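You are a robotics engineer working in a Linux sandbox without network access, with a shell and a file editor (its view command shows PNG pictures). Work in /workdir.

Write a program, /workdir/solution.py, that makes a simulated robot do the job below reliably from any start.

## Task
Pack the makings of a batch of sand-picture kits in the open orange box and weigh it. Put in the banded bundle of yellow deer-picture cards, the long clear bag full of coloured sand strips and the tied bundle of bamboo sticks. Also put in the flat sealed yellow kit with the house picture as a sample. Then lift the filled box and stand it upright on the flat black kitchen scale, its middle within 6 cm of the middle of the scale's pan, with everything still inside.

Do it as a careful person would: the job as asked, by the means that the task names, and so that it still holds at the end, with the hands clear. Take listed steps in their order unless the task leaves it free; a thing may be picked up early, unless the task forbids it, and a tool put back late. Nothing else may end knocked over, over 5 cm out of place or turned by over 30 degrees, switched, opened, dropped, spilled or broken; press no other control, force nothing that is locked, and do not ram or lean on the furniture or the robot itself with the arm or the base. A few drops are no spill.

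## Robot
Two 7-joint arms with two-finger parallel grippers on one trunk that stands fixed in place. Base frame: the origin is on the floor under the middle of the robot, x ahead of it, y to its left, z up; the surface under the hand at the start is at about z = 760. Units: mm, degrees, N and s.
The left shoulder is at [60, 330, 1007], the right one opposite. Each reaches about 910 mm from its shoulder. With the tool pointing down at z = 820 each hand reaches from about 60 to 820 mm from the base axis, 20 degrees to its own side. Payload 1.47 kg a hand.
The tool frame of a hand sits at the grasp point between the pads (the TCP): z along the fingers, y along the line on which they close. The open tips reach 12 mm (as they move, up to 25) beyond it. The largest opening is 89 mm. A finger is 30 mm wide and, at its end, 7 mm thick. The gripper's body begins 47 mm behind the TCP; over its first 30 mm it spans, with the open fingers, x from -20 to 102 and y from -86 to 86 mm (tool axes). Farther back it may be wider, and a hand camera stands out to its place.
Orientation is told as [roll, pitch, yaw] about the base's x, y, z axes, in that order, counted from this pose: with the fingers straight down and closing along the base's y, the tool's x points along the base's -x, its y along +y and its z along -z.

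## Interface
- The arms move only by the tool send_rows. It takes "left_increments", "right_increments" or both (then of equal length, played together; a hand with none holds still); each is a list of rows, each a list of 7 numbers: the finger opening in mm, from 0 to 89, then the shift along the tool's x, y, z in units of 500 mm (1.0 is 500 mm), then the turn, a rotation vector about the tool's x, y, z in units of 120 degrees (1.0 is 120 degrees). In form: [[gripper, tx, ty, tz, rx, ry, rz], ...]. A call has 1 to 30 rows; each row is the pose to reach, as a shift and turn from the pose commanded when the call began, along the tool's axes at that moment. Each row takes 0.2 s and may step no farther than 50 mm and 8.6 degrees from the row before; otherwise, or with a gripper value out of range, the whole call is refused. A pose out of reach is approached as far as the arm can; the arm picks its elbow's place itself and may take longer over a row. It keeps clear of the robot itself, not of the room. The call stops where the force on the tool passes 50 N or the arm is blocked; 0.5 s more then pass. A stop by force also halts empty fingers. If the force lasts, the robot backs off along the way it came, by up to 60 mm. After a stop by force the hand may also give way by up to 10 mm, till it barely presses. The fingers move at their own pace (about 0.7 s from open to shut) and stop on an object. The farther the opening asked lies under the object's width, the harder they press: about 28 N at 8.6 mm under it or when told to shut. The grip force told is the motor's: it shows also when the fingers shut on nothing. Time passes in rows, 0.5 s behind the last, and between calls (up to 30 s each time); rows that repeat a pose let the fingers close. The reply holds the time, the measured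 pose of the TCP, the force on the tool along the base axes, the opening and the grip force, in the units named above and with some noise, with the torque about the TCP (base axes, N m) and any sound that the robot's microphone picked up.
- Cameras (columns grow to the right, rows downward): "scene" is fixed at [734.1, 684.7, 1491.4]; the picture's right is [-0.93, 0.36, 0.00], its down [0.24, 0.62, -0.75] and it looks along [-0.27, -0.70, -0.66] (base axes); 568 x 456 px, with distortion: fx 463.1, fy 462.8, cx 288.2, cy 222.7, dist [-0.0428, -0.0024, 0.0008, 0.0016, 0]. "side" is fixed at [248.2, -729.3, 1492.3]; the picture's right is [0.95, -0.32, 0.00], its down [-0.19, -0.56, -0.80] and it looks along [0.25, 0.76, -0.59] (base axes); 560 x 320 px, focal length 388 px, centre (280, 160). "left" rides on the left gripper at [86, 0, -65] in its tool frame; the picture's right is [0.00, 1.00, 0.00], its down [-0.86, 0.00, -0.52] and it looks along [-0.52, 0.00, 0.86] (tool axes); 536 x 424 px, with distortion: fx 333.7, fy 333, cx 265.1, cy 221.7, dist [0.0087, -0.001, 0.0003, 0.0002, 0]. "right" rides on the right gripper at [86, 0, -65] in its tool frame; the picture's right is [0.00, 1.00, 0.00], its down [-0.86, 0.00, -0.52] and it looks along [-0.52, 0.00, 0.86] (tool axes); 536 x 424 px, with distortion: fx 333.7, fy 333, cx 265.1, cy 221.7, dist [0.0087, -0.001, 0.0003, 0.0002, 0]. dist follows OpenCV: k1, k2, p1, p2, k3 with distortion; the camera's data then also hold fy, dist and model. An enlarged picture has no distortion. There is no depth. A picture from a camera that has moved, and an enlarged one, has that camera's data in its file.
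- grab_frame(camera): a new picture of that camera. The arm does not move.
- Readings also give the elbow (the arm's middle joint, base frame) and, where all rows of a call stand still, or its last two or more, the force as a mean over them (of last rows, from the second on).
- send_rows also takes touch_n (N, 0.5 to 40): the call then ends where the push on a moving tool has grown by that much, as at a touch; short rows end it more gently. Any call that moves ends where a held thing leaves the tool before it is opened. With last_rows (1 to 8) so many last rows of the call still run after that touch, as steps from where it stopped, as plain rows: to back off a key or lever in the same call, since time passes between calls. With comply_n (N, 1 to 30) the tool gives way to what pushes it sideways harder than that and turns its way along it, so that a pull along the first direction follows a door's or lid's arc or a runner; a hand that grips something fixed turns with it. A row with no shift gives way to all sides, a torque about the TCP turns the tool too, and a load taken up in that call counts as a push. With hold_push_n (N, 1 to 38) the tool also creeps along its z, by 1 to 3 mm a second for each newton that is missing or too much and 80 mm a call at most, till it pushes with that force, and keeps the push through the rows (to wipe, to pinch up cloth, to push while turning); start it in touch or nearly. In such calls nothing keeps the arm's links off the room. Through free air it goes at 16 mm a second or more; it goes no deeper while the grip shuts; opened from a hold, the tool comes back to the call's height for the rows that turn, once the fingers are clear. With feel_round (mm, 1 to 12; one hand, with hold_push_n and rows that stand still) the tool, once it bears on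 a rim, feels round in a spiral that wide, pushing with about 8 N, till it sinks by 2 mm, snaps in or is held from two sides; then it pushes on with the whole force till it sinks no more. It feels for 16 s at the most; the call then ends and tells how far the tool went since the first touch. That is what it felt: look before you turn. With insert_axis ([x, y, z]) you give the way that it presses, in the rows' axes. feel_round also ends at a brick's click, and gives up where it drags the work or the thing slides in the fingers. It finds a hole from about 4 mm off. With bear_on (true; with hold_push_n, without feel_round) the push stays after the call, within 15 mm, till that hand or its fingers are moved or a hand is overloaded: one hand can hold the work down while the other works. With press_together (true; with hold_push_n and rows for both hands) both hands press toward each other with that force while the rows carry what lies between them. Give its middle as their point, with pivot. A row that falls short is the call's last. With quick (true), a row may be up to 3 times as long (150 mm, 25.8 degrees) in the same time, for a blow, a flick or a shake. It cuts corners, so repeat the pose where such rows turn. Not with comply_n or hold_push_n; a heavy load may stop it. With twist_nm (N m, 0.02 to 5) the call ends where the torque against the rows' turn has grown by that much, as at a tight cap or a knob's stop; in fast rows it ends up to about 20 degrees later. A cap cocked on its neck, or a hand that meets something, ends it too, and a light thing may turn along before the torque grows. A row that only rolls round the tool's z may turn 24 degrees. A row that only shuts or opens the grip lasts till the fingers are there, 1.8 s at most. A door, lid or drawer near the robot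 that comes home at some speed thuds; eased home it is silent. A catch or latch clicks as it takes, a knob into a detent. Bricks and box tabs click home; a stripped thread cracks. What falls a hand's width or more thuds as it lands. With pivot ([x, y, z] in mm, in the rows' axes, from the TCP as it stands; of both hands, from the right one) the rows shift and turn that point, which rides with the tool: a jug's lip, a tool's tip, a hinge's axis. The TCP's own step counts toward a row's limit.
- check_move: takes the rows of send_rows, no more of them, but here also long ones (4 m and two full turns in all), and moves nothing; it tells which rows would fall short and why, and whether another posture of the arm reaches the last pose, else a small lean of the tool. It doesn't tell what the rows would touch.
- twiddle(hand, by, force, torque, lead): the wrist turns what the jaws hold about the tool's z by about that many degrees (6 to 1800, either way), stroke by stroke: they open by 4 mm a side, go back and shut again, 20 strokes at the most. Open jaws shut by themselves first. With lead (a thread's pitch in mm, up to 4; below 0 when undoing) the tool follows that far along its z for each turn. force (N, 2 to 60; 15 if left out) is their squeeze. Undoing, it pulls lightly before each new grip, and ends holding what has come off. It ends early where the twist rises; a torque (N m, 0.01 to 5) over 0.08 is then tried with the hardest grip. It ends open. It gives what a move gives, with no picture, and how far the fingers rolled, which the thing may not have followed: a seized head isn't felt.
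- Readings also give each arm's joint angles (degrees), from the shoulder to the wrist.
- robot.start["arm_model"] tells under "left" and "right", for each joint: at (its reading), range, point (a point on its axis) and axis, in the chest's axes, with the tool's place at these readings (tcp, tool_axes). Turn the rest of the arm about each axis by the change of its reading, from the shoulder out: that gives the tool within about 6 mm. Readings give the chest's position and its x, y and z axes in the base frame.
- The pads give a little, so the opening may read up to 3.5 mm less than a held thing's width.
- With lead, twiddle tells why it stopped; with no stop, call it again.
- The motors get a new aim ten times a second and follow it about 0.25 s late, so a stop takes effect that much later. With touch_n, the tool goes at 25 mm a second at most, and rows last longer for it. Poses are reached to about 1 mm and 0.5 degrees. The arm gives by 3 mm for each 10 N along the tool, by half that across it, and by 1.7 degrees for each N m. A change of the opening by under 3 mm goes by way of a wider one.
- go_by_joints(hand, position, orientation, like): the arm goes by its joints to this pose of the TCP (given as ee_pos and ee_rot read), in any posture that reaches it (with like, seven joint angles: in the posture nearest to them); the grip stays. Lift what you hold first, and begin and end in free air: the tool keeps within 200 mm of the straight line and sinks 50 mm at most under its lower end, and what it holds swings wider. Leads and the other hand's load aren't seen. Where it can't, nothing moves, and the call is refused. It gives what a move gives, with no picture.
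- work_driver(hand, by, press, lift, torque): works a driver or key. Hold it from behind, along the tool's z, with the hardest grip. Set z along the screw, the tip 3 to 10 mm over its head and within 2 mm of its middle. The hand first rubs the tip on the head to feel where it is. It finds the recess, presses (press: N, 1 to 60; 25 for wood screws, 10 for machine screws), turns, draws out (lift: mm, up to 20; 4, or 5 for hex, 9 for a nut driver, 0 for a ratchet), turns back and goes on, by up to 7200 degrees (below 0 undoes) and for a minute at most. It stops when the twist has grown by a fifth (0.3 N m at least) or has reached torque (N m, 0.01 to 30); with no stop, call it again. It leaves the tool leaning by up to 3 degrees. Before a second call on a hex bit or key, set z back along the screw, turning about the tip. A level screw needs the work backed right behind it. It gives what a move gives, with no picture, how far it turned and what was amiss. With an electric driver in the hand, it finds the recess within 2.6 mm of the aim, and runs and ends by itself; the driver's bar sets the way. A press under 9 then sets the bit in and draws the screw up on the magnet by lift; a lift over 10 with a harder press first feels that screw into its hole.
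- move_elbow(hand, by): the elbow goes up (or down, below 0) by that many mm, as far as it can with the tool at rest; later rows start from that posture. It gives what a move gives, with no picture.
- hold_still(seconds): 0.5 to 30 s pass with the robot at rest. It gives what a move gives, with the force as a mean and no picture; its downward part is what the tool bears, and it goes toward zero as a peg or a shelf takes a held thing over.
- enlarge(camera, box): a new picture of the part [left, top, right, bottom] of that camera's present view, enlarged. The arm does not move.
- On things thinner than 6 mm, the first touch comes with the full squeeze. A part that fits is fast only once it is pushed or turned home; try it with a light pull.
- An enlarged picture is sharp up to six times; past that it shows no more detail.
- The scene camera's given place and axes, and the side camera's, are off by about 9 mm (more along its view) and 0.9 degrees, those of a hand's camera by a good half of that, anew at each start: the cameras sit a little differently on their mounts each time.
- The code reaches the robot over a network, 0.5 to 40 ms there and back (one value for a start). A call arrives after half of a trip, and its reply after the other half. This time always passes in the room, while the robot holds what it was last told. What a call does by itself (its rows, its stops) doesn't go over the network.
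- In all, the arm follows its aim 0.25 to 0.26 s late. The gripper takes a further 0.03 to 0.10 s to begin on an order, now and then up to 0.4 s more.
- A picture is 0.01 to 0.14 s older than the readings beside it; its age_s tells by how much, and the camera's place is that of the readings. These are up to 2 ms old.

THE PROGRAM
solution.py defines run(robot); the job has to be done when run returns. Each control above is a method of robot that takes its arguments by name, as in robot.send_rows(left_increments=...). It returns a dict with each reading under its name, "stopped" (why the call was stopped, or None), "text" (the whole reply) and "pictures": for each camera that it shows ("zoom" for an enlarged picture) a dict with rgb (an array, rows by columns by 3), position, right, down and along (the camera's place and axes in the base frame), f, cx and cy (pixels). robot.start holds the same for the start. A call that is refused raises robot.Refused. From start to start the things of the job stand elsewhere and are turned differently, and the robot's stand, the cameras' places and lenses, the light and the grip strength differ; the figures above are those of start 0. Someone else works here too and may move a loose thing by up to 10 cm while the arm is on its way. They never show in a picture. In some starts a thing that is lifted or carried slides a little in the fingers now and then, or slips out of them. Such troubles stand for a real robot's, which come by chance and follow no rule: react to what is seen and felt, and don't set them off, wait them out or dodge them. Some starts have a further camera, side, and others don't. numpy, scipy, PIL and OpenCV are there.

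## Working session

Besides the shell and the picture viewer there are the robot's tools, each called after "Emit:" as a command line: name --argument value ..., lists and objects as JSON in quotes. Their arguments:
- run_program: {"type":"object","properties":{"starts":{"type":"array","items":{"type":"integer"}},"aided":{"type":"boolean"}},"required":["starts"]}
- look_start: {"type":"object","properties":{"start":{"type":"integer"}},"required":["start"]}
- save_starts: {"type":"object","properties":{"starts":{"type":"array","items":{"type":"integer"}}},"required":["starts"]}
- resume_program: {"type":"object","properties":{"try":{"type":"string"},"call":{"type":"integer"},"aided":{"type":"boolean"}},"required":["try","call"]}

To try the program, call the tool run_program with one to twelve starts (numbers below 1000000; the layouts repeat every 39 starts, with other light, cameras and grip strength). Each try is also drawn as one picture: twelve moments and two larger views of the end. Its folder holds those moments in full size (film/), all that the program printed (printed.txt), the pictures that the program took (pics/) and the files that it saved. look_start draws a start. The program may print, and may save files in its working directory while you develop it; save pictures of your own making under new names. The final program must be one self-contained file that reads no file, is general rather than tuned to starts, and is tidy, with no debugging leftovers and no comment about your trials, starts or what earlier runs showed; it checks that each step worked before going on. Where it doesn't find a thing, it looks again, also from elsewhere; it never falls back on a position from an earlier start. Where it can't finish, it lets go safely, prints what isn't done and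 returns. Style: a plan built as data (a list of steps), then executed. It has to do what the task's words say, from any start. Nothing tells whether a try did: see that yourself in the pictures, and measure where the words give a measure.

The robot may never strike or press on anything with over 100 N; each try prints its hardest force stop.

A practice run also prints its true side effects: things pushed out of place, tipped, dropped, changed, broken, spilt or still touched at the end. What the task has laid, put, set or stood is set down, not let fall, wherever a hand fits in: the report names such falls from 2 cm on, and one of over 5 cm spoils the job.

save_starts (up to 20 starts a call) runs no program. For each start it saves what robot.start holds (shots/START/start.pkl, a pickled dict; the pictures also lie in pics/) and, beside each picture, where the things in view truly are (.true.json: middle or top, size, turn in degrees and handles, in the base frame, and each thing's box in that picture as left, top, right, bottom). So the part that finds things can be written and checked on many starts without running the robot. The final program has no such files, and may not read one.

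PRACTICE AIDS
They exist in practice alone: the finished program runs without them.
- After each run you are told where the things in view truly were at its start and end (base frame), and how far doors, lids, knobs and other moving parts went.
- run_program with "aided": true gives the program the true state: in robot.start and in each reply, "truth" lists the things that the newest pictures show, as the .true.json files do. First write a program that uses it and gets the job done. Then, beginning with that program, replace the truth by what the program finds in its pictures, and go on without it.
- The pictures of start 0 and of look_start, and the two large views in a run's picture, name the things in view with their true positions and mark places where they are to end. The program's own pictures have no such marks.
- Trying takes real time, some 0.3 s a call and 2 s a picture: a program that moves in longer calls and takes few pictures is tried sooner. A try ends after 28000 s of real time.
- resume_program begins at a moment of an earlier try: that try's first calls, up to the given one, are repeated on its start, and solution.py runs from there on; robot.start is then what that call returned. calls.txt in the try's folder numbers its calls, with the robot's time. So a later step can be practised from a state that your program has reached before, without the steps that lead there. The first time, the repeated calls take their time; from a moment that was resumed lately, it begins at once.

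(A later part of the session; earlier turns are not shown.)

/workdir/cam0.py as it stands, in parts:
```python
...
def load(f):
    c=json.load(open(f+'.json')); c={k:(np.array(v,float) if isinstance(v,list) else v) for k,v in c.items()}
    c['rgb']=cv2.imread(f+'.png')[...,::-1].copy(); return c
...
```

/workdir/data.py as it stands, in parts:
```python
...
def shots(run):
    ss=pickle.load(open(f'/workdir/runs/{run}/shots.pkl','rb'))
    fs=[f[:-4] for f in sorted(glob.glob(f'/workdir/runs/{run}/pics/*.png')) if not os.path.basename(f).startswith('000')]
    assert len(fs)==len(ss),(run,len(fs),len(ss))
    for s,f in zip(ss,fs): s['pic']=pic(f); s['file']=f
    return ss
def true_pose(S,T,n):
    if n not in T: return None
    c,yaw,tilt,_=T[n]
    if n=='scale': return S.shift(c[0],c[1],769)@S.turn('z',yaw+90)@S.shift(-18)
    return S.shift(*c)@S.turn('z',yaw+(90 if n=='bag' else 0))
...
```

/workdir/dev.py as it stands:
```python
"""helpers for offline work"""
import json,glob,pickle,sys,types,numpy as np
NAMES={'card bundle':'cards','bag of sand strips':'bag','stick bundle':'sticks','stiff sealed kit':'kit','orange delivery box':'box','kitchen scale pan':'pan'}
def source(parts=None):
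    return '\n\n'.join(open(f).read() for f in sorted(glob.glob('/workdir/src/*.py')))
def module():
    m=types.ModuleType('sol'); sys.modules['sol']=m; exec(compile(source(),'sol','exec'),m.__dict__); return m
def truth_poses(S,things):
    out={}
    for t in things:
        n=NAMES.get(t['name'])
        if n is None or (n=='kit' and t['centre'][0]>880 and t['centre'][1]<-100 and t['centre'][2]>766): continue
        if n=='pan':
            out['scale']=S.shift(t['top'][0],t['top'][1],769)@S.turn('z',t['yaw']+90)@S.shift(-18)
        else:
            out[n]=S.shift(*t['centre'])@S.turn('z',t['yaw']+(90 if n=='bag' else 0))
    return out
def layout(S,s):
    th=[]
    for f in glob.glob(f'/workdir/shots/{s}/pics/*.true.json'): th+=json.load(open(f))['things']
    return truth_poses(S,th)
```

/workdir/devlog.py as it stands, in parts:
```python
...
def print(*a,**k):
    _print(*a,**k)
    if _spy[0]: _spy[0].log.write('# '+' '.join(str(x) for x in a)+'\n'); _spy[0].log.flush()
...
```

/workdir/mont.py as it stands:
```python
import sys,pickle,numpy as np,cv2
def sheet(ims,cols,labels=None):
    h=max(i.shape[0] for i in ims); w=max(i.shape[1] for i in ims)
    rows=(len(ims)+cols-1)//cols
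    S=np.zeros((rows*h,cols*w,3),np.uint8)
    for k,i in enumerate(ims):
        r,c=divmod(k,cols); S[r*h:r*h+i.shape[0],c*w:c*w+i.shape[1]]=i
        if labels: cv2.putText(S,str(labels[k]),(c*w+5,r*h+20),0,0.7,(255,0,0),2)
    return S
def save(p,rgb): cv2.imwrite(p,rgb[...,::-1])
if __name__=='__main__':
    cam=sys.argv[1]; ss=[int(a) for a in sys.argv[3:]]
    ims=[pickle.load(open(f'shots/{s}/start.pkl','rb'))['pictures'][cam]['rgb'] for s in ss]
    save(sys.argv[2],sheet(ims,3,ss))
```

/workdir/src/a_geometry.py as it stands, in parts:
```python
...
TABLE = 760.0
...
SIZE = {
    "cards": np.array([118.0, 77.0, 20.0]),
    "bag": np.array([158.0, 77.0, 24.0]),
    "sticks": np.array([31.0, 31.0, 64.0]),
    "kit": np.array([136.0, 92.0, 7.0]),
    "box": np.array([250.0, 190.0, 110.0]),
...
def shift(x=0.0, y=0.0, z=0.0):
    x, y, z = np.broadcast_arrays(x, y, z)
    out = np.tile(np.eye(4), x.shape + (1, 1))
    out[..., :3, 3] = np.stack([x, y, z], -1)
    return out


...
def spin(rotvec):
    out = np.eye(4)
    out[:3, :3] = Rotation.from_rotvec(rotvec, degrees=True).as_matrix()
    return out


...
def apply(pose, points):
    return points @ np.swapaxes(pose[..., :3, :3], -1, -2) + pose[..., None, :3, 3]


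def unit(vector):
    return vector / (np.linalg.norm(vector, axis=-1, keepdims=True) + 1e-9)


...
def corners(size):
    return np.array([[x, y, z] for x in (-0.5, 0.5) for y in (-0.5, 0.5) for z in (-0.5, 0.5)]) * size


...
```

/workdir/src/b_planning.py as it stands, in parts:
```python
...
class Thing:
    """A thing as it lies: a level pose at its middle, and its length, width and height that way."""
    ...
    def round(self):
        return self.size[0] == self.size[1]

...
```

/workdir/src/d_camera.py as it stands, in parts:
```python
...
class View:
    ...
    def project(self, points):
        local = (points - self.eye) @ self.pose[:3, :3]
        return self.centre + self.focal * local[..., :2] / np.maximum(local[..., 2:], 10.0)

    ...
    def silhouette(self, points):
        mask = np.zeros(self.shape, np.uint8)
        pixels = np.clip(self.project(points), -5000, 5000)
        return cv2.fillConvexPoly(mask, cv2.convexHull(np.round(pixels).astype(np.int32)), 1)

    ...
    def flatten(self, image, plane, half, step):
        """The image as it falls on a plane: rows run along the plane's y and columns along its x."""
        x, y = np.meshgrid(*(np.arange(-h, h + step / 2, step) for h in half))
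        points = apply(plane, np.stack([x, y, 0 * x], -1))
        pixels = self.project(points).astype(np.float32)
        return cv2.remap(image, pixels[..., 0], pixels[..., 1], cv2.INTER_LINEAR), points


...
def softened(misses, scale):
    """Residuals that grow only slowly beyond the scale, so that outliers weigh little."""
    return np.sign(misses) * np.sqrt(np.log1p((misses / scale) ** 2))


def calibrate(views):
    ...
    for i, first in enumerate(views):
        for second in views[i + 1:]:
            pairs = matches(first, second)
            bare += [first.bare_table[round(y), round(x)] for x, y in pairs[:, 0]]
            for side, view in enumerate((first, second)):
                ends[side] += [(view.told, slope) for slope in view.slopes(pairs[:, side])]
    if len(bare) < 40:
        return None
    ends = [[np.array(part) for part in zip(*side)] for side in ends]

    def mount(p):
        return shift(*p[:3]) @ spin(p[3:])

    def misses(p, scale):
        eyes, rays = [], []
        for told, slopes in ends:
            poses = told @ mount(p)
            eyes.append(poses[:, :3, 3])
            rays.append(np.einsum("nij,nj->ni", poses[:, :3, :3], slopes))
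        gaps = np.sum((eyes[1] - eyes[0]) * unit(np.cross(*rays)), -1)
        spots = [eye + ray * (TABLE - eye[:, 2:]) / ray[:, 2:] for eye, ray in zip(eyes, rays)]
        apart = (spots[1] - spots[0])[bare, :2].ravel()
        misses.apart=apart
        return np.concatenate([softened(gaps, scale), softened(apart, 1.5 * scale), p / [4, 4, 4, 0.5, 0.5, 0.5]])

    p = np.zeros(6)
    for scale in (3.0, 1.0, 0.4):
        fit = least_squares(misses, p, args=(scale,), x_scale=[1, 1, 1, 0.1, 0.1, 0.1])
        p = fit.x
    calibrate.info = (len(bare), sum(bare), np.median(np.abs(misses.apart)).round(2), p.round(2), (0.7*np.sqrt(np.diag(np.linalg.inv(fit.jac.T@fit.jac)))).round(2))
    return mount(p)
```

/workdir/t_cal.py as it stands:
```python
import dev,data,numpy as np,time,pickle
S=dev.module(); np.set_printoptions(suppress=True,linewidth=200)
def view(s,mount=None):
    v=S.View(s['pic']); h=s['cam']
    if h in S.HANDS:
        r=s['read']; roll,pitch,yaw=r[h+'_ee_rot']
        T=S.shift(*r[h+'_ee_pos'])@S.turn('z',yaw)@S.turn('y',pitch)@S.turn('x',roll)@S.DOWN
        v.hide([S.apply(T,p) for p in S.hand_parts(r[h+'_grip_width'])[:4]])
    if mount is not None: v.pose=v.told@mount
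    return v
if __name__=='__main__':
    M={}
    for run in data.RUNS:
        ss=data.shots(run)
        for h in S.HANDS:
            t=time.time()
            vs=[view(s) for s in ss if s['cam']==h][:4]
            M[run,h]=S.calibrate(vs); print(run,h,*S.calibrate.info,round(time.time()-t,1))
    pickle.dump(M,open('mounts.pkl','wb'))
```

```bash
cd /workdir && python3 - <<'EOF'
s=open('src/d_camera.py').read()
a=s.index('        eyes, rays = [], []\n'); b=s.index('    p = np.zeros(6)')
s=s[:a]+'''        spots, leans = [], []
        for told, slopes in ends:
            poses = told @ mount(p)
            rays = np.einsum("nij,nj->ni", poses[:, :3, :3], slopes)
            leans.append(rays[:, :2] / rays[:, 2:])
            spots.append(poses[:, :2, 3] + leans[-1] * (TABLE - poses[:, 2:3, 3]))
        apart, parallax = spots[1] - spots[0], leans[1] - leans[0]
        along = np.sum(apart * unit(parallax), -1) / np.hypot(1, doubt * np.linalg.norm(parallax, axis=-1))
        across = np.sum(apart[:, ::-1] * [1, -1] * unit(parallax), -1)
        misses.apart=along[bare]; misses.across=across
        return np.concatenate([softened(along, scale), softened(across, scale), p / [4, 4, 4, 0.5, 0.5, 0.5]])

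'''+s[b:]
s=s.replace('''    ends = [[np.array(part) for part in zip(*side)] for side in ends]
''','''    ends = [[np.array(part) for part in zip(*side)] for side in ends]
    doubt = np.where(bare, 0.0, 150.0)
''').replace('for scale in (3.0, 1.0, 0.4):','for scale in (6.0, 2.0, 0.5):').replace('np.median(np.abs(misses.apart)).round(2),','np.median(np.abs(misses.apart)).round(2), np.median(np.abs(misses.across)).round(2),')
open('src/d_camera.py','w').write(s)
EOF
OMP_NUM_THREADS=1 python3 t_cal.py | cut -c1-90
cat > t_m.py <<'EOF'
import dev,data,numpy as np,cv2,sys,pickle
from t_cal import S,view
from mont import sheet,save
M=pickle.load(open('mounts.pkl','rb'))
ims=[];lab=[]
for name,half in (('bag',(100,60)),('cards',(100,60)),('kit',(100,60))):
  k=0
  for run in data.RUNS[:-1]:
    for s in data.shots(run):
        if s.get('tag')=='inspect '+name and k<6:
            k+=1
            v=view(s,M[run,s['cam']]); P=data.true_pose(S,s['truth'],name)@S.shift(z={'bag':10,'cards':10,'kit':-1}[name])
            im=np.clip(v.flatten(v.rgb,P,half,0.4)[0],0,255).astype(np.uint8)[::-1].copy()
            a,b=(S.SIZE[name][:2]/2/0.4).astype(int)
            cv2.rectangle(im,(250-a,150-b),(250+a,150+b),(255,0,255),1)
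            ims.append(im); lab.append(run[4:])
save('v/a.png',sheet(ims,3,lab))
EOF
OMP_NUM_THREADS=1 python3 t_m.py
```

```text
014_start0 left 206 22 0.21 0.15 [-3.17 -6.73 -4.64 -0.18  0.2   0.1 ] [0.17 0.24 0.43 0.0
014_start0 right 327 36 0.26 0.1 [-2.86 -0.48 -3.9   0.33 -0.19 -0.37] [0.13 0.15 0.39 0.0
014_start1 left 224 53 0.71 0.13 [-0.92 -3.92  1.09 -0.21  0.25  0.  ] [0.08 0.19 0.37 0.0
014_start1 right 148 52 0.41 0.49 [ 3.08  2.57  0.78  0.18  0.44 -0.3 ] [0.06 0.09 0.46 0.
014_start13 left 245 52 0.23 0.16 [ 1.85  1.86  8.85  0.16 -0.1   0.02] [0.19 0.1  0.28 0.
014_start13 right 80 21 0.47 0.09 [-2.33  7.45 -1.35 -0.63  0.21  0.32] [0.57 0.52 0.89 0.
014_start17 left 257 28 0.28 0.18 [ 2.11 -4.78  5.5  -0.34 -0.07 -0.08] [0.12 0.19 0.43 0.
014_start17 right 336 22 0.73 0.15 [-0.86 -4.22 -6.66  0.09  0.02 -0.15] [0.12 0.18 0.7  0
014_start20 left 262 28 0.25 0.16 [ 4.42 -2.48 -9.51  0.02 -0.24 -0.26] [0.17 0.18 0.37 0.
014_start20 right 280 40 0.35 0.14 [-1.79  4.12  7.29 -0.03 -0.05 -0.16] [0.17 0.12 0.42 0
014_start23 left 228 43 1.17 0.22 [-3.58  5.47 -0.91  0.05  0.2   0.68] [0.05 0.1  0.74 0.
014_start23 right 336 36 0.44 0.2 [-0.84 -1.43  9.97 -0.26  0.24  0.07] [0.13 0.1  0.52 0.
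014_start27 left 190 34 0.29 0.17 [ 0.71  1.75  4.31 -0.77  0.31  0.04] [0.22 0.19 0.51 0.
014_start27 right 340 52 0.65 0.16 [-0.44 -0.86  6.37  0.13  0.14  0.3 ] [0.03 0.06 0.41 0
014_start29 left 286 36 0.55 0.19 [ 0.84  3.31 -9.04 -0.04  0.42  0.42] [0.18 0.12 0.42 0.
014_start29 right 363 39 0.58 0.15 [ 0.59 -2.34 -5.2   0.2   0.4  -0.15] [0.07 0.16 0.52 0
014_start32 left 230 46 0.29 0.2 [-1.7   3.47 -5.15 -0.07 -0.63  0.34] [0.08 0.08 0.32 0.0
014_start32 right 425 39 0.27 0.14 [-0.46  1.95  8.75 -0.15 -0.02  0.07] [0.09 0.13 0.42 0
014_start5 left 231 35 0.21 0.16 [-2.63 -3.52  6.37 -0.1  -0.09 -0.05] [0.08 0.18 0.36 0.0
014_start5 right 276 40 0.63 0.19 [  0.38  -1.29 -12.36   0.32  -0.21   0.1 ] [0.06 0.16 0
009_start9 left 206 22 0.14 0.14 [ 1.24  1.9   3.31  0.52 -0.28  0.05] [0.24 0.18 0.43 0.0
009_start9 right 308 23 0.26 0.13 [ 1.15  1.97 -4.38  0.33  0.46  0.29] [0.1  0.15 0.51 0.
```

View /workdir/v/a.png

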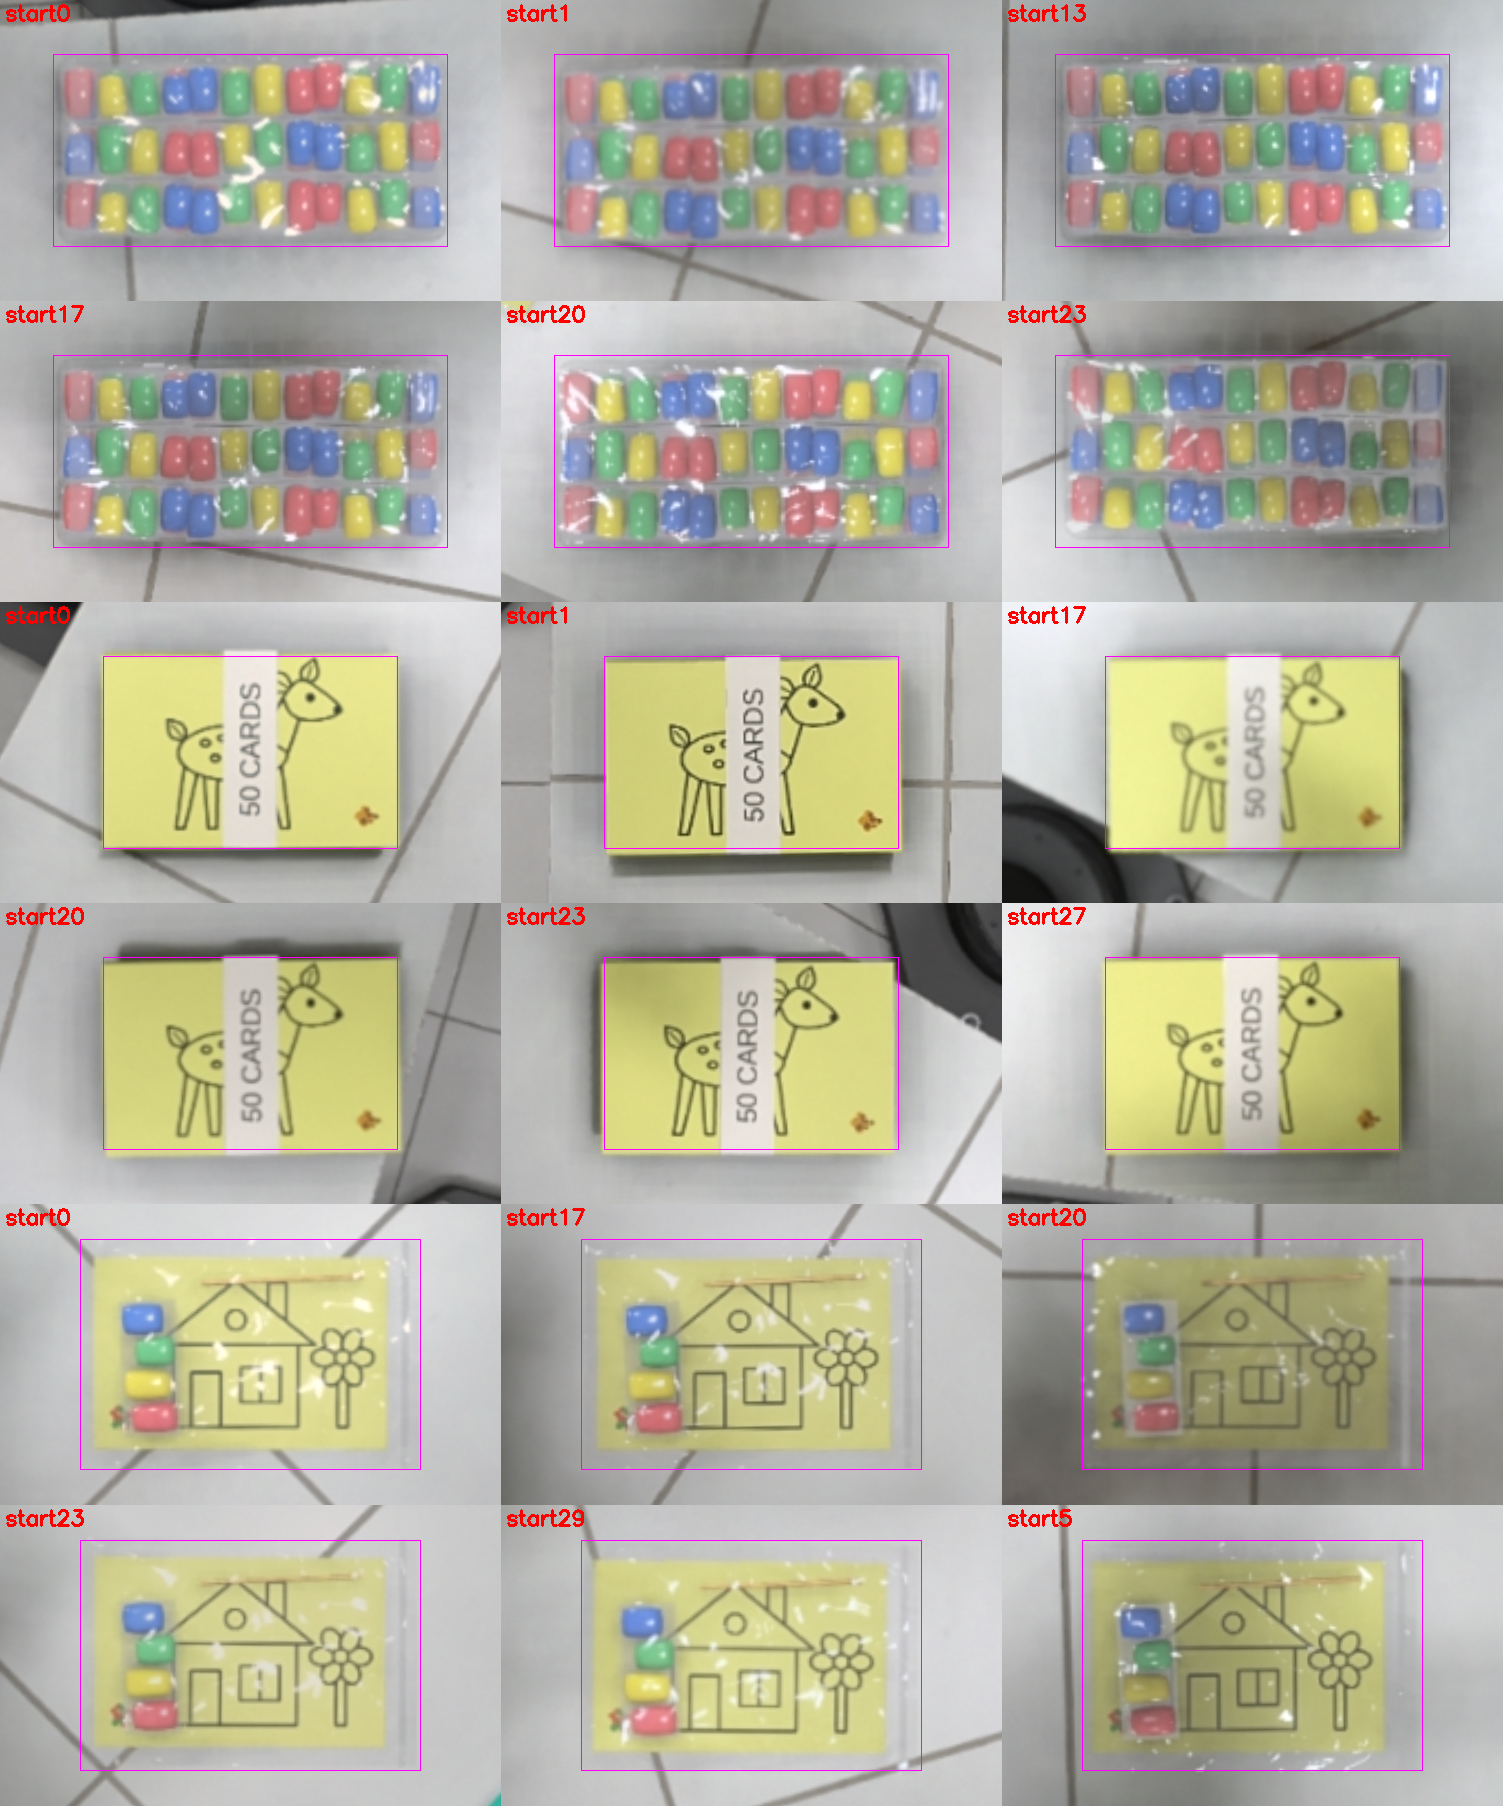

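```bash
cd /workdir && python3 - <<'EOF'
s=open('src/d_camera.py').read()
a=s.index('    ends = [[np.array(part)'); b=s.index('    p = np.zeros(6)')
s=s[:a]+'''    ends = [[np.array(part) for part in zip(*side)] for side in ends]

    def mount(p):
        return shift(*p[:3]) @ spin(p[3:])

    def differences(p):
        """Between the two rays to each patch: in where they meet the table, and in how they lean."""
        found = []
        for told, slopes in ends:
            poses = told @ mount(p)
            rays = np.einsum("nij,nj->ni", poses[:, :3, :3], slopes)
            lean = rays[:, :2] / rays[:, 2:]
            found.append(np.array([poses[:, :2, 3] + lean * (TABLE - poses[:, 2:3, 3]), lean]))
        return found[1] - found[0]

    def misses(p, parallax, scale):
        apart = differences(p)[0]
        doubt = np.hypot(1, np.where(bare, 0.0, 150.0) * np.linalg.norm(parallax, axis=-1))
        along = np.sum(apart * unit(parallax), -1) / doubt
        across = np.sum(apart[:, ::-1] * [1, -1] * unit(parallax), -1)
        misses.apart=along[bare]; misses.across=across
        return np.concatenate([softened(along, scale), softened(across, scale), p / [4, 4, 4, 0.5, 0.5, 0.5]])

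'''+s[b:]
s=s.replace('for scale in (6.0, 2.0, 0.5):','for scale in (6.0, 2.0, 1.0, 0.5):').replace('args=(scale,)','args=(differences(p)[1], scale)')
open('src/d_camera.py','w').write(s)
EOF
OMP_NUM_THREADS=1 python3 t_cal.py | cut -c1-84 | awk '{print}' | grep "start1 \|start13\|start23\|start27\|start32"
cat > t_m.py <<'EOF'
import dev,data,numpy as np,cv2,sys,pickle
from t_cal import S,view
from mont import sheet,save
M=pickle.load(open('mounts.pkl','rb'))
st={}
ims=[];lab=[]
for run in data.RUNS[:-1]:
    for s in data.shots(run):
        v=view(s,M[run,s['cam']]); tag=s.get('tag') or ''
        for name,size in (('box',(200,150,100)),('sticks',(16,16,56)),('cards',(105,66,18)),('kit',(60,60,1)),('scale',(190,140,16))):
            P=data.true_pose(S,s['truth'],name)
            if name=='kit': P=P@S.shift(15)
            m=(v.silhouette(S.apply(P,S.corners(np.array(size,float))))>0)&(v.clear>0)
            if m.sum()>150 and tag in('','box','scale','inspect '+name):
                st.setdefault(name,[]).append([np.percentile(c[m],[10,50,90]) for c in (v.hue,v.saturation*100,v.value)])
        if run[4:] in('start0','start1','start17','start23') and (tag in('inspect sticks','scale') or (tag in('watch','box') and s['n']<32)):
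            im=np.clip(v.rgb,0,255).astype(np.uint8)
            for name in('box','sticks','scale'):
                P=data.true_pose(S,s['truth'],name); t=S.Thing(name,P,S.SIZE[name])
                cv2.polylines(im,[cv2.convexHull(np.clip(v.project(S.apply(P,t.outline)),-3000,3000).round().astype(np.int32))],True,(255,0,255),1)
            ims.append(cv2.resize(im,None,fx=.8,fy=.8,interpolation=cv2.INTER_AREA)); lab.append(run[4:])
for n,a in st.items():
    a=np.array(a); print(n,len(a))
    for i,c in enumerate('HSV'): print('  ',c,' | '.join(str(np.percentile(a[:,i,j],[2,50,98]).round().astype(int)) for j in range(3)))
save('v/a.png',sheet(ims,4,lab))
EOF
OMP_NUM_THREADS=1 python3 t_m.py
```

```text
014_start1 left 224 53 0.38 0.14 [-1.7  -4.23  1.19 -0.25  0.35  0.04] [0.27 0.25 0.
014_start1 right 148 52 0.91 0.3 [ 0.7   4.47 -1.04  0.36  0.77 -0.48] [0.3  0.33 0.
014_start13 left 245 52 0.31 0.15 [ 1.21  1.51  8.97  0.12 -0.03  0.02] [0.25 0.18 0
014_start13 right 80 21 0.82 0.07 [-0.17  5.61 -2.88 -0.96 -0.08 -0.01] [0.54 0.45 0
014_start23 left 228 43 0.72 0.38 [-1.81  3.61 -2.92 -0.22 -0.05  0.75] [0.22 0.24 0
014_start23 right 336 36 0.67 0.16 [-0.31 -2.15 10.64 -0.34  0.17  0.08] [0.15 0.19 
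014_start27 left 190 34 0.34 0.16 [-0.45  0.8   4.52 -0.88  0.45  0.06] [0.3  0.36 0
014_start27 right 340 52 0.32 0.11 [-1.11 -2.62  5.15 -0.1   0.22  0.4 ] [0.14 0.18 
014_start32 left 230 46 0.32 0.15 [ 0.12  0.46 -5.97 -0.42 -0.81  0.16] [0.28 0.21 0
014_start32 right 425 39 0.27 0.15 [-0.58  2.11  8.68 -0.13 -0.01  0.06] [0.17 0.16 
box 100
   H [20 23 25] | [23 25 27] | [25 27 29]
   S [50 60 72] | [62 75 86] | [73 94 99]
   V [ 83 124 160] | [149 175 215] | [168 207 244]
sticks 70
   H [22 28 33] | [28 32 35] | [30 34 36]
   S [32 47 67] | [57 61 73] | [62 68 78]
   V [ 73 106 135] | [ 97 132 157] | [116 154 176]
kit 63
   H [53 57 60] | [56 58 61] | [57 59 64]
   S [21 28 33] | [28 32 36] | [31 34 39]
   V [ 99 172 195] | [145 208 230] | [159 219 240]
scale 87
   H [ 7 15 60] | [ 32  75 304] | [ 83 345 354]
   S [1 3 5] | [3 5 7] | [ 5  8 78]
   V [29 35 40] | [32 37 43] | [ 35  45 171]
cards 75
   H [37 44 58] | [58 59 61] | [59 60 73]
   S [ 3  7 29] | [37 41 45] | [39 43 52]
   V [ 69 164 195] | [141 209 234] | [186 221 243]
```

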